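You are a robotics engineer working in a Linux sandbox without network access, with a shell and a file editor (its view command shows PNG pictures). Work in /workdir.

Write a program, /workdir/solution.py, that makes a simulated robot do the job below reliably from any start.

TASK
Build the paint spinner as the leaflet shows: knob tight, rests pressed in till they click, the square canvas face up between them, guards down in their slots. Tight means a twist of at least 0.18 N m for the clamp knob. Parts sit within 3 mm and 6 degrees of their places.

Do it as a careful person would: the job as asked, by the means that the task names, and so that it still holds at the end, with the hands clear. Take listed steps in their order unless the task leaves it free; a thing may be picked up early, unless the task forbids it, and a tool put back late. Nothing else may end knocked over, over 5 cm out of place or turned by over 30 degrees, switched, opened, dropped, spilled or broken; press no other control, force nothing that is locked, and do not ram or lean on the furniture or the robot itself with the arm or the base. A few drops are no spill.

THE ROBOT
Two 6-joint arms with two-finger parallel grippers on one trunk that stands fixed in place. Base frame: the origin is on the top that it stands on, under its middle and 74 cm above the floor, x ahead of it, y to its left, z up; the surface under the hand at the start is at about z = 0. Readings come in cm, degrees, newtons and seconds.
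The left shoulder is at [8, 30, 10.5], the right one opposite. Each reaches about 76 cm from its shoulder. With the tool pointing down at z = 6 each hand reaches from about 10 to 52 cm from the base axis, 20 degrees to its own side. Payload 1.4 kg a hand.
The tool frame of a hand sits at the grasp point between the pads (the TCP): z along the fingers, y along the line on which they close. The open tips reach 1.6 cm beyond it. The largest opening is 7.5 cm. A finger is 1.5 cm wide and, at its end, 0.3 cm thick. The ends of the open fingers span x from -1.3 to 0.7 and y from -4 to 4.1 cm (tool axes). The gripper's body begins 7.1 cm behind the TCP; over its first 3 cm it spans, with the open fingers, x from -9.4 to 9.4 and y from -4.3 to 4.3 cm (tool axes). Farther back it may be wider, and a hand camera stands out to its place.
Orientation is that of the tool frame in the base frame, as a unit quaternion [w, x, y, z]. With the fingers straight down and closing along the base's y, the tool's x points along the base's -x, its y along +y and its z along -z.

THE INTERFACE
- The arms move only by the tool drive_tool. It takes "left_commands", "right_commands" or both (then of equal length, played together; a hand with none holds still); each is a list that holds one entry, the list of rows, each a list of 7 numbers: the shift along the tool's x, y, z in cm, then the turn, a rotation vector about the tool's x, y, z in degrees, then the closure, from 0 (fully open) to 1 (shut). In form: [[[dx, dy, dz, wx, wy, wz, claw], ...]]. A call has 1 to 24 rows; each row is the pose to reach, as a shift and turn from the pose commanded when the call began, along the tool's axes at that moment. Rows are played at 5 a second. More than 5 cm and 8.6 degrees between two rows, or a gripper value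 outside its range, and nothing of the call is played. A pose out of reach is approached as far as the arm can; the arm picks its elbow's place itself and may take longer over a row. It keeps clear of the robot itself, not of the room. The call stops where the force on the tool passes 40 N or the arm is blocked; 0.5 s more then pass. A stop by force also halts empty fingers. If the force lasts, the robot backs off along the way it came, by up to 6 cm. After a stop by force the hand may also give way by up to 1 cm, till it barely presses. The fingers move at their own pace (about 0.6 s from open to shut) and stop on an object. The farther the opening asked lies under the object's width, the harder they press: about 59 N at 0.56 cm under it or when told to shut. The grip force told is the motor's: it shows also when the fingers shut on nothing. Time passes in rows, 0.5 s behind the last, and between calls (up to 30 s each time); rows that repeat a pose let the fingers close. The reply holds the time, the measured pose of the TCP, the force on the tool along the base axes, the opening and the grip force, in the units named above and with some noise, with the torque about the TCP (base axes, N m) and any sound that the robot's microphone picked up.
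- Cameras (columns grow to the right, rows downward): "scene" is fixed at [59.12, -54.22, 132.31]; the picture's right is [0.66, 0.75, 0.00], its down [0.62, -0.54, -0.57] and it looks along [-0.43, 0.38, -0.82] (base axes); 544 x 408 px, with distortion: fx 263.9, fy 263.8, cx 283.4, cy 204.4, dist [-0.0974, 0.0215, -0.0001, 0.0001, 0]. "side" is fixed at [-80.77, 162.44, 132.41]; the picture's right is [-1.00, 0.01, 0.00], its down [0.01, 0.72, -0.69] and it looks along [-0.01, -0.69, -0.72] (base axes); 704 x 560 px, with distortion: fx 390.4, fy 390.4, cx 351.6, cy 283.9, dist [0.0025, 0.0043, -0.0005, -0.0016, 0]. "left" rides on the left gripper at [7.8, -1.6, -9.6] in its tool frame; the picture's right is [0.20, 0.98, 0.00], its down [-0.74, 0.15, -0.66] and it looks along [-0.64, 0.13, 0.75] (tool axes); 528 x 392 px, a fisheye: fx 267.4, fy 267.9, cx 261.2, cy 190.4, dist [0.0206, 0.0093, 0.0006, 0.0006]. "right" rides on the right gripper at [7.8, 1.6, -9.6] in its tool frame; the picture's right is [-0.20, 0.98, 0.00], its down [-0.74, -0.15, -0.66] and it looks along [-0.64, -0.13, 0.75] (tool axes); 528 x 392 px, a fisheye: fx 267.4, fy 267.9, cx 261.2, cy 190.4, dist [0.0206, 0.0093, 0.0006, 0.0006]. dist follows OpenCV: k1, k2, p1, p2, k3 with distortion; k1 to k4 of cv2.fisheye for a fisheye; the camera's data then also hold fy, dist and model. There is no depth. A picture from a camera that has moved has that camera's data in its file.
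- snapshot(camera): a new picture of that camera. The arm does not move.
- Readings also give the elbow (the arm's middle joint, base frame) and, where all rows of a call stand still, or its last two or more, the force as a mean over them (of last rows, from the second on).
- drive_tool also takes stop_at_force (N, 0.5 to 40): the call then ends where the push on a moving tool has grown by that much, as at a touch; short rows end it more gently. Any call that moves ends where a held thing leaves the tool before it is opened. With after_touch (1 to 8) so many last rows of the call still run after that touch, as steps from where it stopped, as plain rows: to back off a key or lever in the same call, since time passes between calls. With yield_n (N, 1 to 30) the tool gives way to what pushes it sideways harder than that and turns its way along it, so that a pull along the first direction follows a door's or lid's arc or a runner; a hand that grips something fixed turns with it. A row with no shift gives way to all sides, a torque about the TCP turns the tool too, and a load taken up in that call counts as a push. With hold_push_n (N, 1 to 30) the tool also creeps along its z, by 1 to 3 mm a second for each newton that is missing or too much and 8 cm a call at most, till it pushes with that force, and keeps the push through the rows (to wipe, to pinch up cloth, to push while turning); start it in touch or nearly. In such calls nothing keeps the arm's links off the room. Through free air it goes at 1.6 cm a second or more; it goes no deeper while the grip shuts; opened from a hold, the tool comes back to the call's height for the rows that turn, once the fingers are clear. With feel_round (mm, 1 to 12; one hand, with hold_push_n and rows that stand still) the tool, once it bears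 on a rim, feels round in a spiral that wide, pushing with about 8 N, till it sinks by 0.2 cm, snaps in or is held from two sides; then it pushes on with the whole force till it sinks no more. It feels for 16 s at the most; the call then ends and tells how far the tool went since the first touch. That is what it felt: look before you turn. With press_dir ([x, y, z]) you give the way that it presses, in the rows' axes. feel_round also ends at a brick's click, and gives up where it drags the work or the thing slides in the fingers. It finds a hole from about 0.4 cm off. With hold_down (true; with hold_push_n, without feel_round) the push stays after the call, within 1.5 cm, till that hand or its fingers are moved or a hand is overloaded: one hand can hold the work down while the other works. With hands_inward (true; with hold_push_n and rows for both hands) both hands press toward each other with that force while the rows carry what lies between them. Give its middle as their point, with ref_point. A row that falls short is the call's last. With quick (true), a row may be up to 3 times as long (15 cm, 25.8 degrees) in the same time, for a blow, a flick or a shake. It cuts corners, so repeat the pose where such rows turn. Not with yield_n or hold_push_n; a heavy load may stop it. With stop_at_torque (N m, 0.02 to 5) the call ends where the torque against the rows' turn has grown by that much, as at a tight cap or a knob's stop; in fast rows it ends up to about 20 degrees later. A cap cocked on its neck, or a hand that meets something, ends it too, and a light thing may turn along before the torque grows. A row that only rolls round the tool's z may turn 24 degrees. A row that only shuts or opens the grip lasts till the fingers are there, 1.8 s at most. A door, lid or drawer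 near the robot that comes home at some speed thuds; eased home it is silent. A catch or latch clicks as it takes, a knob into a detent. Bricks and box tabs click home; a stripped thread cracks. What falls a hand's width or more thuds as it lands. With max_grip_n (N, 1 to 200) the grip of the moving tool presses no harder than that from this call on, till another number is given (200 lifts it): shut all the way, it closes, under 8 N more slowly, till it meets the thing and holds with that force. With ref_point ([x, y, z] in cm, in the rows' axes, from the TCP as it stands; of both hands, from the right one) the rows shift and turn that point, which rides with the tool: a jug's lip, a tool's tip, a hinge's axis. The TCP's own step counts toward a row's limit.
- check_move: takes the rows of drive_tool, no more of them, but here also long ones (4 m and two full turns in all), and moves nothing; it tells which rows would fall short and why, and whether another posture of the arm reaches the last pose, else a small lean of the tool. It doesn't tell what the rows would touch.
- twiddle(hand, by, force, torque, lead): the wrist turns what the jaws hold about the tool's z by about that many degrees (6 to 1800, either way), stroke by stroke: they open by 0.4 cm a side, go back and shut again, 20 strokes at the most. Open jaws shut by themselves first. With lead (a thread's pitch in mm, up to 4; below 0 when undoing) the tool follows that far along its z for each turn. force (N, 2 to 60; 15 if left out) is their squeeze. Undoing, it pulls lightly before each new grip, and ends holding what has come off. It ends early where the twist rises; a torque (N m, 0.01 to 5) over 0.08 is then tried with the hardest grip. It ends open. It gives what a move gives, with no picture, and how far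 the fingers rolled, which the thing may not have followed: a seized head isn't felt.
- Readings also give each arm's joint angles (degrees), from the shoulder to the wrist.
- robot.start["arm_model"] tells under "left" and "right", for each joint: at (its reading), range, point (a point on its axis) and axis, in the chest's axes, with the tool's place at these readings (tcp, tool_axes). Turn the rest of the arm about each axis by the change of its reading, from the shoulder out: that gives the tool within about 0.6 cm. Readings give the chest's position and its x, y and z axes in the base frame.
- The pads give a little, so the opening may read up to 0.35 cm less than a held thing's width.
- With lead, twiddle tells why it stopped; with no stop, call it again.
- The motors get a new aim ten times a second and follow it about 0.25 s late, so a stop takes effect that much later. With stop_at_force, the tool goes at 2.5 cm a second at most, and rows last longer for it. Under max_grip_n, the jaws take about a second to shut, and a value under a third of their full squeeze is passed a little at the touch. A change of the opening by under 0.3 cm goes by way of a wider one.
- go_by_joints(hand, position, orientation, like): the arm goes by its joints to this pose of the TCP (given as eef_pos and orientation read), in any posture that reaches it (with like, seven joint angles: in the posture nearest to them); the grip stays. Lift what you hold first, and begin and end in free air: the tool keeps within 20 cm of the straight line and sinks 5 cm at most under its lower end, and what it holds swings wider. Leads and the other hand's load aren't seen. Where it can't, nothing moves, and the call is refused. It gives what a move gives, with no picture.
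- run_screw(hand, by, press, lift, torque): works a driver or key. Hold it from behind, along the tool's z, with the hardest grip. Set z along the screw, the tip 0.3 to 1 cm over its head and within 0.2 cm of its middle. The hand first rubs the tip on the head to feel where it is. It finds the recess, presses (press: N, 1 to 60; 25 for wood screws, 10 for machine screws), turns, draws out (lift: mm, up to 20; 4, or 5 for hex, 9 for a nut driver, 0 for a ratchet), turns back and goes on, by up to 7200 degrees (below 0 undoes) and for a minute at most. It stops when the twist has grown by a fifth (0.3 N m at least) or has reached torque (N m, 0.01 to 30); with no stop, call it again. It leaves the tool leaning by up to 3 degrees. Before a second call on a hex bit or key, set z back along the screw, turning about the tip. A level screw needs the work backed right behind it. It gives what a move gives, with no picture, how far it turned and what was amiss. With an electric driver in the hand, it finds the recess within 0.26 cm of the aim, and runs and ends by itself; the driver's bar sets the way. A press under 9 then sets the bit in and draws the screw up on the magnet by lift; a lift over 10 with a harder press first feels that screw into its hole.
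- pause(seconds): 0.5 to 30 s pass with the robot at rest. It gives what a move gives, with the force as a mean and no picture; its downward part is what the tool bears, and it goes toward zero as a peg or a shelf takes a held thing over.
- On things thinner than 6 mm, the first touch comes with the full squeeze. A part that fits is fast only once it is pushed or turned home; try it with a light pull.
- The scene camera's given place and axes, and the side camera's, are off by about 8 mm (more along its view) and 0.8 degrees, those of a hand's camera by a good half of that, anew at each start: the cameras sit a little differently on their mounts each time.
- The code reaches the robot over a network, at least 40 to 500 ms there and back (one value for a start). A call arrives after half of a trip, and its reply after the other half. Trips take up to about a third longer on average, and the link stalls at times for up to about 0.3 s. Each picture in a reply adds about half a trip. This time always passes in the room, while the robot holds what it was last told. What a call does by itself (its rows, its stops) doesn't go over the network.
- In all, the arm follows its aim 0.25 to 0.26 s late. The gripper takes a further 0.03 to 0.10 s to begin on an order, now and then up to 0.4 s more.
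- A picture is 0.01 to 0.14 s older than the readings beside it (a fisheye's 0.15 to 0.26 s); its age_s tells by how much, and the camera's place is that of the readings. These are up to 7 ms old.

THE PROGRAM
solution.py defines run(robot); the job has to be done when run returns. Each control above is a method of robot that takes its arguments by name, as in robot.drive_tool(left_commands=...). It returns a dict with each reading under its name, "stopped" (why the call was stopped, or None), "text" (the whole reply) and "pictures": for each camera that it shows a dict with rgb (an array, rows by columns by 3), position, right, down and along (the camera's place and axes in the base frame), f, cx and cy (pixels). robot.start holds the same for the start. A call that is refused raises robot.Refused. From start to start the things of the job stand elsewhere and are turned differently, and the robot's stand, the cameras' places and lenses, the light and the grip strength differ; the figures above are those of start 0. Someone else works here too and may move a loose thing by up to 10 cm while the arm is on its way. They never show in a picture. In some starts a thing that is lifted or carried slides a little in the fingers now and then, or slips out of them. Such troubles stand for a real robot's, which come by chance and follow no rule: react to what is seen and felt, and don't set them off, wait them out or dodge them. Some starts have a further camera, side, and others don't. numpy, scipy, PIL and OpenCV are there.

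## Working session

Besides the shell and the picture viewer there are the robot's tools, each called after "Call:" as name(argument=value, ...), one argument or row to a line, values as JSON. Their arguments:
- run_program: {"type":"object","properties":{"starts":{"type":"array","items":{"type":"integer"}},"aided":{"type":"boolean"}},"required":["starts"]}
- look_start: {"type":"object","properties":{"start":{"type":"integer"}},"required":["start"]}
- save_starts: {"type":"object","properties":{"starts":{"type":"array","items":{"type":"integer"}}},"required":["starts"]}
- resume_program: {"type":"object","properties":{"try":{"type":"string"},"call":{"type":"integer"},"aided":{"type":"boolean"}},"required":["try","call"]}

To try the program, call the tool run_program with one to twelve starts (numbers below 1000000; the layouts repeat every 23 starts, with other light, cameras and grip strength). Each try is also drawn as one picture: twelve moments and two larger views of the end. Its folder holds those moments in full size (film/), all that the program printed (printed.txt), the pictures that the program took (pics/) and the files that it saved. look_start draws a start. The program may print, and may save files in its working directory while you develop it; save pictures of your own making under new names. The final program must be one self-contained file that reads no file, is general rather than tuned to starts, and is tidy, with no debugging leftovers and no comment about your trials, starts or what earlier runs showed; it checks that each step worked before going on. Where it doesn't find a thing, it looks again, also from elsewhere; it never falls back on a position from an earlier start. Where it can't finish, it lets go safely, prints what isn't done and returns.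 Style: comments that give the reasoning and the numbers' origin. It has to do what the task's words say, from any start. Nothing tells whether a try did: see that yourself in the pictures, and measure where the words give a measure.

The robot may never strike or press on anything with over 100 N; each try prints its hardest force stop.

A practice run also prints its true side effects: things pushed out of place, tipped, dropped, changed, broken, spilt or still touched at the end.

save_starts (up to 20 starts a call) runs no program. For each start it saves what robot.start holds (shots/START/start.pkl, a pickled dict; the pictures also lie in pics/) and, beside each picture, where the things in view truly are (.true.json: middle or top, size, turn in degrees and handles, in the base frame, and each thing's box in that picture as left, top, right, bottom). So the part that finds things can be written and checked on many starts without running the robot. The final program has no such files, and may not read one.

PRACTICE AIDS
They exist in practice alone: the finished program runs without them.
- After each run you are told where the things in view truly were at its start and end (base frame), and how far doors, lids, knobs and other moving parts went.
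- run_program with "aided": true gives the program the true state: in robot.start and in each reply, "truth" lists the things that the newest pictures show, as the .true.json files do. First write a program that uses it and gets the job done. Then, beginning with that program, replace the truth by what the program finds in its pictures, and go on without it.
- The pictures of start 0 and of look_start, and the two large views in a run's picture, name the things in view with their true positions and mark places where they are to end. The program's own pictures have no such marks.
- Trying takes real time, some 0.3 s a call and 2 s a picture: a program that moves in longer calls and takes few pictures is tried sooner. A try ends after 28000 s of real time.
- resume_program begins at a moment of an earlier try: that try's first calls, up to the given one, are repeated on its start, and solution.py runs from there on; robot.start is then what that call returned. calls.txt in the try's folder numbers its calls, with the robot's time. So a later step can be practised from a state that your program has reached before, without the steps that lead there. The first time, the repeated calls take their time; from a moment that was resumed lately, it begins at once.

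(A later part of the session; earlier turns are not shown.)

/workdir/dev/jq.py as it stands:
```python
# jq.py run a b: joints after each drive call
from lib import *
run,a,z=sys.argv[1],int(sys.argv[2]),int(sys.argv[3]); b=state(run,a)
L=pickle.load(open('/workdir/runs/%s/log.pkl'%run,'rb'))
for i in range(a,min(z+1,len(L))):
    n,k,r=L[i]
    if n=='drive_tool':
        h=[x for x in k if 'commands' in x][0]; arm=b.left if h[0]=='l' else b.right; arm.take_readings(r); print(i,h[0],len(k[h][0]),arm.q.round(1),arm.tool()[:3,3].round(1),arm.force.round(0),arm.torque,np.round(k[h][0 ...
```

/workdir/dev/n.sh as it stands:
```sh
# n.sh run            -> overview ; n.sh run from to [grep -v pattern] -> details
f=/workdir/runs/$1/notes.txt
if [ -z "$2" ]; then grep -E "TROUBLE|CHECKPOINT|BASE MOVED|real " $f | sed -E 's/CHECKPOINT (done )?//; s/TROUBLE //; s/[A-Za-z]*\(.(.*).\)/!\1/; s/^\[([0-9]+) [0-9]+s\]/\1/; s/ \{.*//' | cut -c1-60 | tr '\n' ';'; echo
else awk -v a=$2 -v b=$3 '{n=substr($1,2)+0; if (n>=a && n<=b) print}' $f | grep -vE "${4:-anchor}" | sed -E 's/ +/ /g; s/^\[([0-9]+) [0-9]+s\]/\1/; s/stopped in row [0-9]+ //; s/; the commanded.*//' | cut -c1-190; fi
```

```bash
cd /workdir; sed -n 330,584p dev/src/70_build.py
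```

```text
        i, j = np.unravel_index(np.argmin(costs), np.shape(costs))
        if np.isinf(costs[i][j]):
            if abs(angle) < 30:
                raise Trouble("no hand can turn the cross")
            return self.turn_cross(angle / 2) or self.turn_cross(angle / 2)
        arm, goal = self.arms[i], heading(orange.pose[:3, 0]) + angle
        self.grip_cross(arm, lambda: knob() @ holdings[j, 0], 15)
        # The cross may have coasted on since it was last seen.
        angles = np.linspace(0, angle + np.clip(wrap(goal - angle - heading(orange.pose[:3, 0])), -25, 25), 30)
        path = arm.joints_for(knob() @ turn(2, angles) @ holdings[j, 0])
        is_free = np.minimum.accumulate(self.can_turn_knob(arm, path) | (np.abs(angles / angle - 0.5) <= 0.5))
        arm.follow(arm.paced(np.vstack([path[0], path[is_free]]), 2), 1)
        self.spin(angles[is_free][-1])
        self.free_helper()

    def grip_cross(self, arm, tool, force):
        """Grips the cross at the pose that the function `tool` gives, after a last look at how it stands."""
        planned = tool()

        def way_in():
            q = arm.joints_for(tool() @ shift(np.outer([-3, -1.5, 0], UP)))
            if norm((tool() - planned)[:3, 3]) > 1.5 or arm.clearance(q, 4.8, ignore=["clutter", "other arm"]).min() < -0.4:
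                raise Trouble("the cross does not stand as it did")
            return q

        arm.travel(way_in()[0], 4.8, 3, way_in())
        self.sight_cross(self.look_at_base(arm), self.arms)
        way_in()
        arm.is_busy = True
        arm.straight(tool(), 0.7, 2)
        arm.settle(tool(), UP)
        if not 2.2 < arm.grip(0, force) < 3.4:
            raise Trouble(f"the fingers shut to {arm.width} cm on the cross")
        note('cross gripped', arm.hand, sense(arm), tell(ORANGE_ARM))

    # The rests

    def has_rest(self, pose):
        return any(norm(rest.pose[:3, 3] - pose[:3, 3]) < 2 for rest in self.built(REST))

    def steadying(self, number):
        """Tool poses that grip the cross at its hole of this number: by the rest there, or by the arm's end."""
        hole = self.holes()[number][2]
        sides = upright((0.1 if self.has_rest(hole) else -1.4) * UP, [[0], [180]])
        return (hole @ sides @ side_grasps(REST, range(-36, 49, 6))[1]).reshape(-1, 4, 4)

    def plan_rest(self):
        """The cross spins at a touch, and the hub tips by 15 degrees on its bearings if one end is pushed down.
        So the cross is turned till one hand can hold the end opposite a free hole for the other."""
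        rest, options, tried = self.find(REST), [], []
        for angle in range(-180, 180, 15):
            self.spin(angle)
            for helper, (number, (_, _, hole)) in itertools.product(self.arms, enumerate(self.holes())):
                away = hole[:3, 0] @ unit(hole[:3, 3] - helper.foot)
                if away > 0.2 and not self.has_rest(hole):
                    tools = self.steadying(number ^ 1)[:, None]
                    costs = self.strain(helper, tools @ shift(np.outer([0, -1.5, -3], UP)), 4.8) + 3 * tools[:, 0, 2, 2]
                    cost = costs.min() - 2 * away + bool(angle) + abs(angle) / 200 + norm(rest.middle - helper.other.foot) / 8
                    options.append((cost, angle, number, costs.argmin(), helper))
            self.spin(-angle)
        for cost, angle, number, grasp, helper in sorted(options, key=lambda option: option[0]):
            if cost + 0.5 >= min([np.inf] + [option[0] for option in tried]):
                break
            self.spin(angle)
            present, helper.q, helper.is_busy = helper.q, helper.joints_for(self.steadying(number ^ 1)[grasp]), True
            hold = self.plan_hold(rest, self.rest_seat(number), [helper.other])
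            helper.q, helper.is_busy = present, False
            self.spin(-angle)
            if hold:
                tried.append((cost + hold.cost, angle, number, grasp, hold))
        if not tried:
            return self.plan_way(rest, self.rest_seat(0), False)
        cost, angle, number, grasp, hold = min(tried, key=lambda option: option[0])
        note('steady', len(tried), cost, angle, number, grasp)
        self.turn_cross(angle)
        self.grip_cross(hold.arm.other, lambda: self.steadying(number ^ 1)[grasp], 50)
        return self.plan_hold(rest, hold.seat, [hold.arm]) or hold

    def rest_seat(self, number):
        carrier, end, _ = self.holes()[number]
        return Seat(self, carrier, turn(2, end) @ shift([HOLE_AT, 0, KNOB_Z]) @ symmetries(REST), -MOUTH[REST])

    def bear_down(self, force, has_sunk=False):
        """Both hands push straight down with this force, at the same time."""
        rows = {}
        for arm in self.arms:
            arm.aim = arm.q if has_sunk else arm.aim
            goal = arm.aim + FRICTION * arm.last_way + arm.pushing(-force * UP)
            rows.update(arm.rows(np.linspace(arm.command, goal, 5)[[1, 2, 3, 4, 4, 4]], [0] * 6))
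        self.right.drive(**rows)
        note('bear', force, *[(sense(arm), (arm.tool() - arm.tool(arm.aim))[:3, 3]) for arm in self.arms], tell(ORANGE_ARM, REST))

    def sight_peg(self, hold):
        """One camera cannot tell how far from it the rest is, except while the peg stands on the arm:
        then it is where its line of sight meets the arm's top. Returns the level way of that line."""
        carrier, view = hold.seat.carrier, hold.arm.look()
        self.sight_held(hold, [view])
        seen, score = self.fit_built(carrier, carrier.pose, [view], [hold.arm, hold.solid])
        eye, peg, middle = place(inverse(seen), np.array([view.eye, place(hold.pose, hold.mouth), place(hold.pose, REST.middle)]))
        peg += (middle - eye) * (carrier.kind.size[2] - peg[2]) / (middle - eye)[2]
        error = place(carrier.pose, peg) - place(hold.pose, hold.mouth)
        note('peg', score, peg, error, tell(carrier.kind, REST))
        if score > 0.3 and norm(error) < 1.5:
            hold.in_tool = inverse(hold.arm.tool()) @ shift(error) @ hold.pose
        return unit((hold.pose[:3, 3] - view.eye) * [1, 1, 0])

    def press_in(self, hold):
        """Feels the peg into its hole and presses till it clicks, while the other hand balances the cross.
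        Feeling makes up for 2.5 mm. If the peg misses again and again, it is aimed short or long."""
        arm = hold.arm
        self.hover(hold)
        arm.heard_click = False
        for aside in (0, 0, 0.3, -0.3, 0, 0.45, -0.45, 0, 0):
            self.slide(hold, hold.seat.depth - 0.1)
            self.bear_down(7)
            is_in = arm.heard_click or self.feel(hold, 8) or arm.reply["stopped"]
            for force in (11, 17, 23) if is_in else ():
                self.bear_down(force, True)
                if arm.heard_click:
                    return self.bear_down(0, True)
            self.check_grip(hold)
            self.bear_down(5)
            ahead = self.sight_peg(hold)
            self.bear_down(0)
            arm.straight(shift(UP) @ arm.tool(arm.aim), 0.5, 2)
            arm.accept_position()
            hold.in_tool = inverse(arm.tool()) @ shift(aside * ahead) @ hold.pose
            self.bring(hold, hold.seat.depth + 0.55)
        raise Trouble("the rest does not click")

    # Canvas and guards

    def plan_canvas(self):
        """The canvas is held by an edge with a nearly level hand, so the cross is turned to suit that hand."""
        canvas, options = self.find(CANVAS), []
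        seat = Seat(self, self.built(ORANGE_ARM)[0], shift(CANVAS_Z * UP) @ symmetries(CANVAS), 1.2)
        for angle in [0] if norm((canvas.pose - self.base)[:2, 3]) < BASE_HALF else range(-40, 50, 10):
            self.spin(angle)
            hold = self.plan_hold(canvas, seat)
            options.append((hold.cost + 0.3 * bool(angle) if hold else np.inf, angle))
            self.spin(-angle)
        note('canvas', options)
        self.turn_cross(min(options)[1])
        hold = self.plan_hold(canvas, seat)
        if not hold:
            raise Trouble("no hand can take the canvas")
        return hold

    def lay_canvas(self, hold):
        """The far edge goes down between the pins first. Then the hand sinks as it opens, and the canvas lies flat."""
        arm = hold.arm
        self.hover(hold)
        self.slide(hold, -0.15)
        raised = place(hold.pose, hold.holding[:3, 3])[2] - hold.holding[2, 3] - CANVAS_Z
        arm.grip(hold.width + 0.5)
        arm.straight(shift(-max(raised, 0.05) * UP) @ arm.tool(arm.aim), 0.25, 1)

    def plan_guard(self):
        """The wrists' stops leave few ways into the far slots, and guards in the stand or in other slots bar some.
        So the whole series of moves is searched, best first. A guard may go on from one slot to another,
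        by another grip or the other hand."""
        self.find(GUARD)
        guards = [thing for thing in self.things if thing.kind is GUARD]
        slots = turn(2, [0, 90, 180, 270]) @ upright([SLOT_AT, 0, TRAY_Z], 90)
        places = np.array([*self.base @ slots, *(guard.pose for guard in guards)])
        start = tuple(int(np.argmax(norm((places - guard.pose)[:, :3, 3]) < 1.5)) for guard in guards)

        def arrange(state):
            for guard, number in zip(guards, state):
                guard.is_built_in = number < 4
                self.put(guard, places[number])

        queue, seen, first_moves = [(0, start, 0, None)], set(), {}
        while queue:
            cost, state, _, first = heapq.heappop(queue)
            first_moves.setdefault(sum(number < 4 for number in state), first)
            if max(state) < 4:
                break
            if frozenset(state) not in seen:
                seen.add(frozenset(state))
                arrange(state)
                for i, slot in itertools.product(range(len(guards)), set(range(4)) - set(state)):
                    then = state[:i] + (slot,) + state[i + 1:]
                    seat = Seat(self, None, slots[slot] @ symmetries(GUARD), POST_TOP - TRAY_Z)
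                    hold = frozenset(then) not in seen and self.plan_hold(guards[i], seat)
                    if hold:
                        heapq.heappush(queue, (cost + hold.cost + (3 if state[i] < 4 else -5), then, len(seen), first or hold))
        arrange(start)
        note('guards', start, state, len(seen))
        if len(first_moves) == 1:
            raise Trouble("no hand can bring a guard to a free slot")
        return first_moves[max(first_moves)]

    @staticmethod
    def has_followed(hold, slack):
        """Whether both lower corners of a guard have gone down with the command. If one has not, the guard
        is circled on it, by 9 mm along and 6 mm across. The wrist takes up half of that, at under 3 N, which leaves
        the base standing."""
        arm, corners = hold.arm, place(hold.in_tool, GUARD_CORNERS)
        tool, radii = arm.tool(arm.aim), np.r_[np.linspace(0.3, 0.9, 17), 0.4, 0]

        def lag():
            note(' lag', place(arm.tool() - tool, corners)[:, 2], sense(arm), tell(GUARD))
            return place(arm.tool() - tool, corners)[:, 2].max()

        if lag() > slack:
            circles = place(turn(2, 45 * np.arange(len(radii))), [1, 0, 0]) * np.outer(radii, [1, 0.65, 0]) @ hold.goal[:3, :3].T
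            arm.follow(arm.joints_for(shift(circles) @ tool), 1)
        return lag() < slack

    def slot_in(self, hold):
        """Lowers a guard by stages. If one end bore on its post, a long push would not end by force:
        the wrist would give way and the guard would swing down between the posts."""
        arm, depth = hold.arm, hold.seat.depth
        for attempt in range(6):
            self.hover(hold, 0.55)
            for deep in (0.6, 1.4, 3, depth - 0.2):
                if deep < 2:
                    self.slide(hold, depth - deep)
                else:
                    known = hold.in_tool, hold.in_camera
                    self.aim(hold)
                    corners = place(inverse(hold.goal) @ hold.pose, GUARD_CORNERS)
                    if tilt(hold.pose) > 3.5 or np.abs(corners[:, 1]).max() > 0.75:
                        break
                    if abs(corners[:, 0].mean()) > 0.7:
                        # The slots leave no room for that, so the fit has taken a wrong edge.
                        hold.in_tool, hold.in_camera = known
                    arm.straight(hold.tool_at(depth - deep), 0.5, 2)
                if not self.has_followed(hold, 0.25 + 0.1 * deep):
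                    break
            else:
                return self.set_down(hold)
            arm.straight(shift((deep + 2) * UP) @ arm.tool(arm.aim), 0.7, 2)
            arm.accept_position()
            self.post_watcher(hold, attempt % 2)
        raise Trouble("the guard does not go into its slots")


def run(robot):
    builder = Builder(robot)
    steps = builder.steps()
    try:
        builder.survey()
        while steps:
            builder.install(*steps[0][1:])
            checkpoint('done ' + steps[0][0], builder)
            steps.pop(0)
    except (*MISHAPS, robot.Refused) as trouble:
        print(f"Stopped: {trouble}. Not done: {', '.join(name for name, *_ in steps)}.")
    for arm in sorted(builder.arms, key=lambda arm: -arm.tool()[2, 3]):
        try:
            arm.park()
        except (Trouble, robot.Refused) as trouble:
            print(f"The {arm.hand} arm is not parked: {trouble}.")
```

```bash
cd /workdir/dev; sh n.sh 032_start205 660 720; python3 jq.py 032_start205 684 700
```

```text
661 held guard 0.44 [-0.02 0.03 0.08 0.02 0.03 -0.15] (-0.09 -11.80 8.44 t0.1 y0.3) | gua -0.0,-11.9 z8.3 y0 t0
663 slide 5.55 (-0.04 -11.82 6.89 t0.1 y-0.2) F1,0,0 M-0.01 w0.34 | gua -0.0,-11.8 z6.7 y0 t0
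663 lag [0.09 0.01] F1,0,0 M-0.01 w0.34 | gua -0.0,-11.8 z6.7 y0 t0
663 lag [0.09 0.01] F1,0,0 M-0.01 w0.34 | gua -0.0,-11.8 z6.7 y0 t0
664 slide 4.75 (-0.10 -11.75 5.97 t0.3 y-0.1) F3,0,1 M-0.03 w0.34 | gua -0.0,-11.8 z5.8 y0 t0
664 lag [-0. -0.15] F3,0,1 M-0.03 w0.34 | gua -0.0,-11.8 z5.8 y0 t0
664 lag [-0. -0.15] F3,0,1 M-0.03 w0.34 | gua -0.0,-11.8 z5.8 y0 t0
666 held guard 0.48 [-0.01 0.04 0. 0.05 -0.05 -0.16] (-0.01 -11.69 5.93 t0.2 y0.2) | gua -0.0,-11.8 z5.8 y0 t0
667 lag [-0.02 -0.06] F3,0,1 M0.08 w0.34 | gua -0.0,-11.8 z4.2 y0 t0
667 lag [-0.02 -0.06] F3,0,1 M0.08 w0.34 | gua -0.0,-11.8 z4.2 y0 t0
669 held guard 0.59 [ 0.03 0.01 -0.07 -0.05 0.24 -0.16] (-0.06 -11.70 4.35 t0.4 y-0.3) | gua -0.0,-11.8 z4.2 y0 t0
670 lag [0.1 0.03] F2,1,0 M0.01 w0.34 | gua 0.1,-11.8 z1.5 y0 t1
670 lag [0.1 0.03] F2,1,0 M0.01 w0.34 | gua 0.1,-11.8 z1.5 y0 t1
671 slide -0.25 (0.10 -11.72 1.31 t0.5 y-0.1) F2,1,7 M-0.03 w0.34 | gua 0.1,-11.8 z1.3 y0 t1
676 confirm guard 103 0.4 (-0.02 -11.47 1.74 t0.3 y-0.3) | gua 0.1,-11.7 z1.3 y0 t0
681 confirm guard 103 0.62 (-0.07 -11.73 1.32 t0.5 y-0.2) | gua 0.1,-11.7 z1.3 y0 t0
681 CHECKPOINT done guard 1
681 guards (4, 5, 6, 3) (1, 2, 0, 3) 8
681 == guard 102 left 1.01 [ 0.67 0. -0.74] [-2. 0. 11.96] 2.6 (-11.80 0.00 1.30 t0.0 y-90.0)
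684 sight guard 0.66 [ 0.02 0. -0.19]
687 sight guard 0.57 [ 0.18 0.1 -0.08]
688 gripped 0.34 [ 0.19 -0.11 0.03 -0.01 0.2 0.11]
695 held guard 0.39 [-0. -0.04 -0.2 -0.07 0.52 0.1 ] (-11.57 0.39 10.52 t1.0 y-89.4) | gua -11.7,0.4 z10.4 y-89 t1 | gua 0.1,-11.7 z1.3 y0 t0
695 TROUBLE OutOfReach("a straight move leaves the left arm's reach") 
699 stopped: (left hand): the force on the tool changed by as much as was asked
699 slide -0.25 (-0.49 28.35 3.45 t1.6 y0.7) F-2,3,-2 M0.04 w0.34 | gua 0.1,-11.7 z1.3 y0 t0
705 guards (4, 5, 3, 7) (0, 2, 3, 1) 8
705 == guard 100 left 0.94 [ 0.67 0. -0.74] [-2. 0. 11.96] 2.6 (-11.80 0.00 1.30 t0.0 y-90.0)
707 sight guard 0.7 [-0.08 0.41 -0.27]
710 sight guard 0.67 [ 0.15 0.01 -0.07]
711 gripped 0.34 [ 0.08 0.13 -0.09 0.15 0.3 -0.21]
717 held guard 0.35 [-0.66 -0.03 -0.75 0.03 3.3 -0.01] (-12.05 1.12 9.46 t4.5 y-89.7) | gua -12.1,0.8 z8.5 y-90 t5 | gua 0.1,-11.7 z1.3 y0 t0
720 held guard 0.51 [ 0.36 -0.04 0.31 0.03 -0.27 0.33] (-11.68 -0.18 8.49 t0.3 y-90.2) | gua -11.8,0.2 z8.4 y-90 t0 | gua 0.1,-11.7 z1.3 y0 t0
685 l 12 [-43.4   1.4 107.4  40.9 -29.8 -34.7] [36.1  8.2 12.8] [-0. -1.  1.] [0.03 0.   0.04] [ 0.  -0.6  4.4  0.3  0.1  1. ]
686 l 5 [-43.5   1.7 107.6  40.3 -29.7 -34.4] [36.2  8.1 12.6] [ 2. -2.  1.] [0.04 0.03 0.05] [ 0.  -0.2 -0.   0.5  0.1 -0.1]
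688 l 2 [-43.3   1.6 107.6  40.2 -29.4 -34.3] [36.2  8.1 12.6] [ 1. -2.  1.] [0.04 0.02 0.01] [ 0.  0.  0. -0. -0. -0.]
689 l 12 [-43.4   1.3  93.1  55.1 -29.2 -34. ] [35.9  8.2 19.2] [-2.  3. -4.] [-0.02  0.02  0.  ] [-4.1  0.6 -5.  -0.3  0.4  0.3]
690 r 20 [-44.7 -24.7  90.   79.7   0.   -0.2] [ 20.1 -45.1  28.2] [ 0. -0. -2.] [-0.02 -0.03  0.04] [ -0.4   8.6 -15.8  39.8  41.1 105.7]
691 l 20 [-50.8   9.   56.3  69.3 -17.9 -17. ] [33.6  0.2 32.9] [-1.  1. -2.] [0.09 0.06 0.03] [ -7.9  -7.3 -12.2  22.4  -9.1  16.2]
692 l 20 [-60.1  46.5  18.8  78.   17.   23.8] [ 28.4 -17.8  22.9] [-1.  1. -1.] [-0.07  0.04  0.02] [  5.9 -17.9   9.7  41.7   8.3  45.8]
693 r 15 [-62.2  -3.  110.8  82.  -41.3 -68.8] [ 22.2 -44.9  12.9] [ 1. -1.  1.] [-0.02  0.07  0.02] [  7.6   1.8  12.9 -50.3   9.6 -32.8]
696 l 20 [-46.5  -7.   63.7  46.3 -21.7   0.4] [35.5  6.  46.4] [ 0. -2.  1.] [ 0.04  0.07 -0.04] [  3.4   8.3 -33.4 -58.2 -32.3 -32.1]
697 l 16 [-43.4   1.2  93.5  54.3 -29.4 -34. ] [36.1  8.1 19.1] [-0. -0.  0.] [ 0.05  0.   -0.01] [ 27.    0.1   4.3 -21.1  39.2 -13. ]
698 l 7 [-42.8   1.1  95.   52.8 -29.5 -34. ] [36.4  8.4 18.5] [ 2. -3.  1.] [0.   0.08 0.04] [-0.3  0.3  0.5 -0.6 -1.7 -0. ]
699 l 14 [-42.8  -0.1 103.8  43.5 -30.6 -33.2] [36.7  8.6 15.6] [-2.  3. -2.] [ 0.01 -0.06  0.04] [ 4.  -0.5  4.5 -0.2  0.3  0.2]
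700 l 2 [-42.7   0.2 103.4  43.9 -30.6 -33.2] [36.8  8.6 15.6] [-2.  2. -2.] [ 0.02 -0.05  0.  ] [ 0.  0. -0. -0. -0. -0.]
```

```bash
cd /workdir/dev; cat src/10_geom.py; cat build.py; cat x/full.py
```

```text
"""Builds the paint spinner: bearing, spacer, bearing, hub, black arm, orange arm,
knob, four rests, canvas, four guards.

Lengths are in cm, angles in degrees and forces in newtons, in the robot's base frame.
"""
import contextlib
import functools
import heapq
import itertools

import cv2
import numpy as np
from scipy import ndimage
from scipy.optimize import least_squares
from scipy.spatial.distance import cdist
from scipy.spatial.transform import Rotation

UP = np.array([0.0, 0.0, 1.0])


class Trouble(Exception):
    """A step did not work; the text says what was seen or felt."""


class Lost(Trouble):
    """A part is not where it was: it has been moved, or has slipped from the fingers."""


class OutOfReach(Trouble):
    """The robot would not go all the way to a pose."""


# A search among random postures that comes up empty raises ValueError; a new try may do better.
MISHAPS = (Trouble, ValueError)


# ---------------------------------------------------------------- geometry
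# A pose is a 4 x 4 matrix. All helpers take stacks of them as well.

def turn(axis, angle):
    """The pose that turns about coordinate axis 0, 1 or 2."""
    a = np.radians(angle)
    pose = np.zeros(np.shape(a) + (4, 4)) + np.eye(4)
    i, j = (axis + 1) % 3, (axis + 2) % 3
    pose[..., i, i] = pose[..., j, j] = np.cos(a)
    pose[..., j, i] = np.sin(a)
    pose[..., i, j] = -np.sin(a)
    return pose


def shift(vector):
    pose = np.zeros(np.shape(vector)[:-1] + (4, 4)) + np.eye(4)
    pose[..., :3, 3] = vector
    return pose


def twist(six):
    """The pose made of a shift and a rotation vector."""
    pose = shift(six[:3])
    pose[:3, :3] = cv2.Rodrigues(np.radians(six[3:]))[0]
    return pose


def untwist(pose):
    return np.r_[pose[:3, 3], Rotation.from_matrix(pose[:3, :3]).as_rotvec(degrees=True)]


def inverse(pose):
    return np.linalg.inv(pose)


def place(pose, points):
    """Points given in the frame of a pose, in the frame around it."""
    if np.ndim(points) == 1:
        return pose[..., :3, :3] @ np.asarray(points, float) + pose[..., :3, 3]
    return points @ np.swapaxes(pose[..., :3, :3], -1, -2) + pose[..., None, :3, 3]


def norm(vectors):
    return np.sqrt(np.einsum("...i,...i", vectors, vectors))


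def unit(vectors):
    return vectors / (norm(vectors)[..., None] + 1e-12)


def wrap(angle, period=360):
    return (angle + period / 2) % period - period / 2


def heading(vector):
    return np.degrees(np.arctan2(vector[..., 1], vector[..., 0]))


def tilt(pose):
    """How far the z axis of a pose is from straight up."""
    return np.degrees(np.arccos(np.clip(pose[..., 2, 2], -1, 1)))


def upright(point, yaw=0.0):
    return shift(point) @ turn(2, yaw)


def flattened(pose):
    """The upright pose on the bench under a pose."""
    return upright(pose[:3, 3] * [1, 1, 0], heading(pose[:3, 0]))


def between(a, b, share):
    return a @ twist(share * untwist(inverse(a) @ b))


def grid(*axes):
    """All combinations of the values given, one in each row."""
    return np.stack(np.meshgrid(*axes, indexing="ij"), -1).reshape(-1, len(axes)).astype(float)


def hand_down(yaw, lean=0.0, toward=0.0):
    """The tool pointing down, its camera facing `yaw`, then leant to point `toward`."""
    return turn(2, toward) @ turn(1, -lean) @ turn(2, yaw - toward) @ turn(1, 180)


def solve(residuals, start, rounds=6):
    """Gauss-Newton steps; returns the solution and its information matrix."""
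    x = np.array(start, float)
    for _ in range(rounds):
        r = residuals(x)
        jac = np.array([residuals(x + 1e-4 * e) - r for e in np.eye(len(x))]).T / 1e-4
        step = np.linalg.lstsq(jac, -r, rcond=None)[0]
        x += step
        if np.abs(step).max() < 2e-3:
            break
    return x, jac.T @ jac


class Solid:
    """A box or an upright cylinder about the origin of a pose, to be kept clear of."""

    def __init__(self, pose, half, is_round=False):
        self.pose, self.half, self.is_round = pose, np.array(half, float), is_round
        self.inward = inverse(pose)

    @classmethod
    def spanning(cls, low, high, frame=np.eye(4)):
        low, high = np.array(low, float), np.array(high, float)
        return cls(frame @ shift((low + high) / 2), np.abs(high - low) / 2)

    def distance(self, points):
        x, y, z = np.abs(np.moveaxis(place(self.inward, points), -1, 0))
        beyond = [np.sqrt(x * x + y * y) - self.half[0]] if self.is_round else [x - self.half[0], y - self.half[1]]
        beyond.append(z - self.half[2])
        return np.sqrt(sum(np.maximum(d, 0) ** 2 for d in beyond)) + np.minimum(functools.reduce(np.maximum, beyond), 0)

    def hides(self, eye, points):
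        a = place(self.inward, eye)
        d = place(self.inward, points) - a + 1e-9
        near, far = (-self.half - a) / d, (self.half - a) / d
        enter, leave = np.minimum(near, far).max(-1), np.maximum(near, far).min(-1)
        return (enter < leave) & (enter < 1) & (leave > 0)


# -------------------------------------------------------------- kinematics
# The links are those of robot.start["arm_model"], with its idle third joint left out
# and the left arm's mirrored joints counted in the sense of the right arm's.

SIDE = {"left": 1, "right": -1}
LINKS = np.array([[6, 0, 10.5], [2, 0, 0], [0, 0, 26.404], [24.5, 0, 6], [0, 0, -7.4], [0, 0, 0]])
SHOULDER_Y = 30.0
TCP = np.array([4.4, 0, 16.63])
Q_MIN = np.array([-148, -88, 2, -88, -88, -118.0])
Q_MAX = np.array([148, 118, 175, 88, 88, 118.0])
# With the elbow bent by less, the arm has no reach to spare for corrections.
STRAIGHT = 25


def chain(hand, q, link_errors=0.0):
    """The frames of the six joints and, last, that of the tool."""
    links = LINKS + link_errors
    turns = (turn(2, q[..., 0]), turn(1, q[..., 1]), turn(1, q[..., 2] - 90), turn(1, q[..., 3] - 90),
             turn(0, -q[..., 4]), turn(1, 180) @ turn(2, q[..., 5]))
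    frames = [shift([0, SHOULDER_Y * SIDE[hand], 0])]
    for link, joint in zip(links, turns):
        frames.append(frames[-1] @ shift(link) @ joint)
    return frames[1:] + [frames[-1] @ shift(TCP)]


def joints_of(hand, pose):
    """The elbow-up joint angles that read as this tool pose; NaN out of reach."""
    wrist = place(pose, -TCP) - LINKS[0] - [0, SHOULDER_Y * SIDE[hand], 0]
    swing = heading(wrist)
    local = turn(2, -swing) @ pose
    sideways = np.degrees(np.arcsin(np.clip(-local[..., 1, 2], -1, 1)))
    pitch = np.arctan2(-local[..., 0, 2], -local[..., 2, 2])
    rolled = turn(1, 180) @ turn(0, sideways) @ turn(1, -np.degrees(pitch)) @ local
    out = norm(wrist[..., :2]) - LINKS[1, 0] - LINKS[4, 2] * np.sin(pitch)
    high = wrist[..., 2] - LINKS[4, 2] * np.cos(pitch)
    upper, fore = norm(LINKS[2]), norm(LINKS[3])
    c = (out ** 2 + high ** 2 - upper ** 2 - fore ** 2) / (2 * upper * fore)
    bend = np.arccos(np.where(np.abs(c) <= 1, c, np.nan))
    shoulder = np.degrees(np.arctan2(out, high) - np.arctan2(fore * np.sin(bend), upper + fore * c))
    elbow = np.degrees(bend + np.arctan2(LINKS[3, 2], LINKS[3, 0]))
    return np.stack([swing, shoulder, elbow, np.degrees(pitch) + 180 - shoulder - elbow, sideways,
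                     heading(rolled[..., :3, 0])], -1)


def sag(q):
    """How far gravity bends each joint beyond its reading: the moments of the links' weights (N m)
    times the joints' give (degrees to the N m), as fitted to hand-camera pictures."""
    upper, fore, wrist = np.radians(np.cumsum(q[..., 1:4], -1) - [0, 13.8, 0]).T
    moments = np.cumsum([1.6 * np.sin(wrist), 5.1 * np.sin(fore), 8.6 * np.sin(upper)], 0)[::-1].T
    return moments * [0.046, 0.04, 0.19] @ np.eye(3, 6, 1)


def room_in_joints(q):
    """Degrees left to the nearest joint stop; negative out of reach."""
    return np.nan_to_num(np.minimum(q - Q_MIN, Q_MAX - q).min(-1), nan=-99)


@functools.lru_cache(maxsize=None)
def hand_balls(hand, opening):
    """The hand as balls (x, y, z, radius) in the tool frame: the two wedge-shaped fingers (FINGER_EDGES,
    and a heel behind those) at one or several openings, the gripper's body, the camera and the wrist."""
    balls = []
    for z in (1.42, 0.7, -0.2, -1.2, -2.4, -3.6, -4.9, -6):
        r = np.interp(z, [-7, -4.9, -1.2, 1.4], [1.3, 1.2, 0.4, 0.18])
        back = np.interp(z, [-6, -4.9, 1.4], [-9.8, -6.5, -0.75])
        for x in np.linspace(back + r, 0.58 - r, int((0.58 - back) / (0.7 + r)) + 1):
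            balls += [(x, s * (width / 2 + r), z, r) for s, width in grid([-1, 1], np.unique(opening))]
    balls += [(x, y, -8.6, 1.6) for x, y in grid([-8, -5.6, -3.2, -0.8], [-2.8, 0, 2.8])]
    y = -1.6 * SIDE[hand]
    balls += [(7.9, y, -9.7, 2.3), (4.6, y / 2, -12.3, 1.5), (1.5, 0, -14, 1.5)]
    balls += [(-4.4, 0, -12, 3.4), (-4.4, 0, -16.6, 4.4)]
    return np.array(balls)


import glob,sys
src=''.join(open(f).read() for f in sorted(glob.glob('/workdir/dev/src/*.py')))
for f in sys.argv[1:]: src+='\n'+open(f).read()
src+=open('/workdir/dev/harness.py').read()
compile(src,'solution.py','exec'); open('/workdir/solution.py','w').write(src)
def run(robot):
    b = Builder(robot); b.survey(); checkpoint('survey', b)
    for name, plan, fin in b.steps():
        REC.limit = min(REC.time + 600, 2700)
        b.install(plan, fin); checkpoint('done ' + name, b)
    for arm in sorted(b.arms, key=lambda arm: -arm.tool()[2, 3]): arm.park()
```

```bash
cd /workdir/dev; cat lib.py | head -80; cat harness.py; ls ../runs/032_start205
```

```text
import glob,pickle,sys,time
exec(compile(''.join(open(f).read() for f in sorted(glob.glob('/workdir/dev/src/*.py'))),'/workdir/dev/all.py','exec'))
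open('/workdir/dev/all.py','w').write(''.join(open(f).read() for f in sorted(glob.glob('/workdir/dev/src/*.py'))))
np.set_printoptions(precision=2,suppress=True,linewidth=170)
def note(*a): print(*a)
class _R: pass
def load_views(path):
    D=pickle.load(open(path+'/views.pkl','rb')); st=pickle.load(open('/workdir/shots/3/start.pkl','rb')); r=_R(); r.start=st
    arms={h:Arm(r,h,{}) for h in SIDE}; V=[]
    for d in D['views']:
        a=arms[d['hand']]; a.errors=d['errors']; a.width=d['width']
        v=View(dict(st['pictures'][d['hand']],rgb=cv2.imdecode(d['rgb'],1)),a,d['q']); v.tag=d['tag']; V.append(v)
    for a in arms.values(): a.colour_cast=measure_colour_cast([v for v in V if v.arm is a][:8],D['base'])
    D['V']=V; del D['views']; return D
def mosaic(ims,n,path='/workdir/dev/a.png'):
    h=max(i.shape[0] for i in ims); w=max(i.shape[1] for i in ims); R=(len(ims)+n-1)//n
    M=np.zeros((R*h,n*w,3),np.uint8)
    for k,i in enumerate(ims): M[k//n*h:k//n*h+i.shape[0],k%n*w:k%n*w+i.shape[1]]=i if i.ndim==3 else i[...,None]
    cv2.imwrite(path,M[...,::-1])
def crop(v,p,half,size,img=None):
    c=v.pixels(np.array(p,float)) if len(p)==3 else np.array(p,float); s=size/(2*half)
    M=np.array([[s,0,size/2-s*c[0]],[0,s,size/2-s*c[1]]]); return cv2.warpAffine(v.rgb if img is None else img,M,(size,size),flags=cv2.INTER_CUBIC),M
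def rect(v,p,half,size):
    "upright perspective crop centred on p; half in cm"
    d=unit(p-v.eye); r=unit(np.cross(d,UP)); dn=np.cross(d,r); a=np.linspace(-half,half,size)
    P=p+a[None,:,None]*r+a[:,None,None]*dn; px=v.pixels(P).astype(np.float32)
    def to(X):
        X=np.asarray(X,float)-v.eye; X=X*(norm(p-v.eye)/(X@d))[...,None]; return np.stack([X@r,X@dn],-1)/half*(size-1)/2+(size-1)/2
    return cv2.remap(v.rgb,px[...,0],px[...,1],cv2.INTER_CUBIC),to
SURVEYS=['runs/007_start0','runs/007_start3']+sorted(glob.glob('runs/008_*'))
TN={'bearing':'ball bearing','spacer':'brass spacer','hub':'spinner hub','black arm':'black spinner arm','orange arm':'orange spinner arm','knob':'clamp knob','rest':'canvas rest','canvas':'square canvas','guard':'splash guard'}
def true_pose(D,k,t): return D['W']@upright(t['centre'],t['yaw'])@shift(-k.middle-UP*{'hub':1.3,'rest':.15}.get(k.name,0))
def draw(k,P,v,half=None,size=200,reach=2.5):
    im,to=rect(v,place(P,k.pieces[0].mean(0)*[0,0,1]),half or k.size.max()*.55+1.2,size); tr=trace(k,P,v,reach)
    if tr:
        for p,m in zip(to(place(P,tr[0])),tr[3]): cv2.circle(im,tuple((p*8).round().astype(int)),5,(int(255*(1-m)),int(255*m),255*int(m<.5)),-1,cv2.LINE_AA,3)
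    return im
def wire(im,to,S,col=(0,255,0)):
    if S.is_round: E=[(a,b) for z in (-1,1) for R in [ring(S.half[0],z*S.half[2])] for a,b in zip(R,np.roll(R,1,0))]
    else:
        C=grid([-1,1],[-1,1],[-1,1]); E=[(a*S.half,b*S.half) for a in C for b in C if (b-a).sum()==2 and np.abs(b-a).sum()==2]
    for a,b in E:
        p=to(place(S.pose,np.linspace(a,b,8))); cv2.polylines(im,[np.clip(p*8,-1e5,1e5).round().astype(np.int32)],False,col,1,cv2.LINE_AA,3)
def bench_of(D):
    r=_R(); r.start=pickle.load(open('/workdir/shots/3/start.pkl','rb')); b=Bench(r); b.base=D['base']
    for a in b.arms:
        o=[v.arm for v in D['V'] if v.arm.hand==a.hand][0]; a.errors=o.errors; a.colour_cast=o.colour_cast
    b.add_base(); return b
def against_truth(b,W,truth):
    out=[]
    for t in b.things:
        k=t.kind; d=[(place(t.pose,k.middle+UP*{'hub':1.3,'rest':.15}.get(k.name,0))-place(W,np.array(u['centre'])),u['tilt']) for u in truth.get(TN.get(k.name,'spinner parts board'),[])]
        d=min(d,key=lambda x:norm(x[0])) if d else (np.ones(3)*9,0)
        if k is not BOARD and (5>norm(d[0])>.65 or norm(d[0])>7 or abs(d[0][2])>.3 or abs(d[1]-tilt(t.pose))>4 or not t.is_sure): out.append('%s %.2f %s tilt %d/%d'%(k.name,t.score,d[0].round(1),tilt(t.pose),d[1]))
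    return '; '.join(out+['NO '+k.name for k in KINDS if sum(t.kind is k for t in b.things)<k.count])
def why(b,arm,tools,opening,ignore=()):
    import collections
    q=arm.joints_for(tools.reshape(-1,4,4)); ok=room_in_joints(q)>2; C=collections.Counter(joints=int((~ok).sum())); best=(-99,)
    for i in np.flatnonzero(ok):
        c,r=arm.balls(q[i],opening,NO_LOAD); tot=float(arm.clearance(q[i],opening,NO_LOAD,('clutter','other arm',*ignore)))
        g={n:(s.distance(c)-r) for n,s in b.solids.items() if not n.startswith(('clutter',*ignore))}; n=min(g,key=lambda n:g[n].min())
        key='ok' if tot>.05 else 'wrist' if tot==-99 else 'own' if tot<g[n].min()-1e-6 else n[:8]+':%.1f'%r[g[n].argmin()]
        C[key]+=1
        if tot>best[0]: best=(round(tot,2),key,n,int(i),q[i].round())
    return C.most_common(7),best
def closeups(kinds=None,pat='*'):
    r=_R(); r.start=pickle.load(open('/workdir/shots/3/start.pkl','rb'))
    for f in sorted(glob.glob('/workdir/dev/data/%s.pkl'%pat)):
        for c in pickle.load(open(f,'rb')):
            if kinds and c['kind'] not in kinds: continue
            c['run']=f[18:-4]; c['k']=k=[k for k in KINDS if k.name==c['kind']][0]; c['V']=[]
            for d in c['views']:
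                a=Arm(r,d['hand'],{}); a.errors,a.colour_cast,a.width,a.q=d['errors'],d['cast'],d['width'],d['q']
                v=View(dict(d['pic'],rgb=cv2.imdecode(d['pic']['rgb'],1)),a,d['q']); v.pose,v.doubt=d['pose'],d['doubt']; c['V'].append(v)
            c['true']=true_pose(c,k,c['t']) if c['t'] else None
            yield c
def fits(pat,who=None,kind=None):
    r=_R(); r.start=pickle.load(open('/workdir/shots/3/start.pkl','rb'))
    def arm(hand,q,width,errors):
        a=Arm(r,hand,{}); a.q,a.width,a.errors=q,width,errors; return a

# ======================= development harness (not in the final program)
import pickle as _pk, time as _tm, traceback as _tb
np.set_printoptions(precision=2, suppress=True, linewidth=170)
class Rec:
    def __init__(s, robot):
        s._r = robot; s.start = robot.start; s.Refused = robot.Refused; s.log = []; s.truth = {}; s.time = 0; s.n = s.n0 = 0; s.last_truth = []; s.real = {}; s.limit = 1e9
        s._note('start', {}, robot.start)
    def _note(s, n, k, r):
        s.time = r.get('time', s.time)
        if r.get('truth'):
            s.last_truth = r['truth']
            for t in r['truth']:
                L = s.truth.setdefault(t['name'], [])
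                L[:] = [u for u in L if norm(np.subtract(u['centre'], t['centre'])) > 1.5] + [t]
        c = dict(r); c['pictures'] = {h: dict(p, rgb=cv2.imencode('.png', p['rgb'])[1]) for h, p in r.get('pictures', {}).items()}
        s.log.append((n, k, c))
    def __getattr__(s, n):
        def f(**k):
            t = _tm.time(); s.n += 1
            if s.time > s.limit: s.n -= 1; raise TimeoutError('dev time limit')
            try: r = getattr(s._r, n)(**k)
            except s._r.Refused as e:
                s.log.append((n, k, {'refused': str(e)})); raise
            s.real[n] = s.real.get(n, 0) + _tm.time() - t
            s._note(n, k, r)
            if r.get('stopped'): note('stopped:', r['stopped'][:150])
            for l in r.get('text', '').split('\n'):
                if n != 'snapshot' and not l.startswith(('time', 'left_', 'right_', 'chest', 'head', 'stopped', 'left joints', 'right joints', 'hardest', 'stops so')): note('text:', l[:300])
            return r
        return f
REC = None
def note(*a): print('[%d %.0fs]' % (REC.n, REC.time) if REC else '', *[round(float(x), 2) if isinstance(x, (float, np.floating)) else x for x in a], file=_NOTES, flush=True)
import sys as _sys
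_NOTES = _sys.stdout
class _P(_pk.Pickler):
    def persistent_id(s, o):
        if isinstance(o, Rec): return 'REC'
        if isinstance(o, Kind): return [k for k, v in globals().items() if v is o][0]
        if isinstance(o, type) and globals().get(o.__name__) is o: return o.__name__
class _U(_pk.Unpickler):
    def persistent_load(s, n): return globals()[n]
def checkpoint(label, b, *more):
    note('CHECKPOINT', label)
    if hasattr(type(REC._r), 'is_replay'): return
    keep = b.views, b.sightings; b.views, b.sightings = [], {a: [] for a in b.arms}
    _P(open('state%d.pkl' % REC.n, 'wb')).dump((REC.n, REC.truth, b, more)); b.views, b.sightings = keep
def restore(path):
    REC.n, REC.truth, b, more = _U(open('/workdir/runs/%s/state%d.pkl' % path, 'rb')).load(); REC.n0 = REC.n
    return (b, *more)
TN={'bearing':'ball bearing','spacer':'brass spacer','hub':'spinner hub','black arm':'black spinner arm','orange arm':'orange spinner arm','knob':'clamp knob','rest':'canvas rest','canvas':'square canvas','guard':'splash guard'}
def tell(*kinds):
    if 'spinner base' not in REC.truth: return ''
    tb=REC.truth['spinner base'][-1]; B=inverse(upright([*tb['centre'][:2],0],tb['yaw']+90)); out=''
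    for kind in kinds:
      for t in REC.last_truth:
        p=place(B,np.array(t['centre']))
        if t['name']==TN[kind.name] and norm(p[:2])<15: out+=' | %s %.1f,%.1f z%s y%d t%d'%(kind.name[:3],*p[:2],t['foot_top_z'][0],wrap(t['yaw']-tb['yaw']-90),t['tilt'])
    return out
def rel(b,P): return '(%.2f %.2f %.2f t%.1f y%.1f)'%(*untwist(inverse(b.base)@P)[:3],tilt(P),heading((inverse(b.base)@P)[:3,0]))
def sense(arm): return 'F%d,%d,%d M%.2f w%.2f'%(*arm.force.round(0),arm.reply[arm.hand+'_wrist_torque'][2],arm.width)
_run = run
def run(robot):
    global REC, _NOTES
    live = not hasattr(type(robot), 'is_replay')
    if live: _NOTES = open('notes.txt', 'w')
    REC = Rec(robot); t = _tm.time(); c = _tm.process_time()
    try: _run(REC)
    except Exception:
        if not live: raise
        print(_tb.format_exc().splitlines()[-1][-100:]); note(_tb.format_exc())
    note('real', round(_tm.time() - t), 'cpu', round(_tm.process_time() - c), {k: round(v) for k, v in REC.real.items()})
    if live: _pk.dump(REC.log, open('log.pkl', 'wb'))
_LAY=[[38.9, -19.0, -84.0], [34.5, -14.0, -90.0], [35.8, -28.0, -88.0], [37.9, -5.6, -90.0], [39.9, -9.5, -92.0], [38.4, 0.1, -90.0], [39.5, -3.9, -92.0], [39.6, -20.1, -87.0], [40.1, -9.7, -92.0], [39.0, 1.2, -93.0], [39.5, 1.0, -90.0], [38.5, -27.7, -91.0], [39.7, 0.1, -93.0], [39.5, -19.0, -90.0], [38.7, -27.9, -91.0], [39.5, -9.0, -90.0], [39.5, -29.0, -90.0], [39.5, -9.0, -90.0], [39.5, -14.0, -90.0], [37.4, -12.7, -90.0], [39.0, -8.8, -89.0], [39.7, -19.1, -89.0], [38.0, -8.7, -90.0]]
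def layout():
    t=[t for t in REC.start["truth"] if t["name"]=="spinner base"][0]; return int(norm(np.array(_LAY)-(t["centre"][:2]+[t["yaw"]])).argmin())
calls.txt
film
film.png
log.pkl
notes.txt
pics
printed.txt
solution.py
state113.pkl
state138.pkl
state177.pkl
state206.pkl
state284.pkl
state312.pkl
state396.pkl
state450.pkl
state496.pkl
state546.pkl
state596.pkl
state639.pkl
state681.pkl
state761.pkl
state836.pkl
state85.pkl
```

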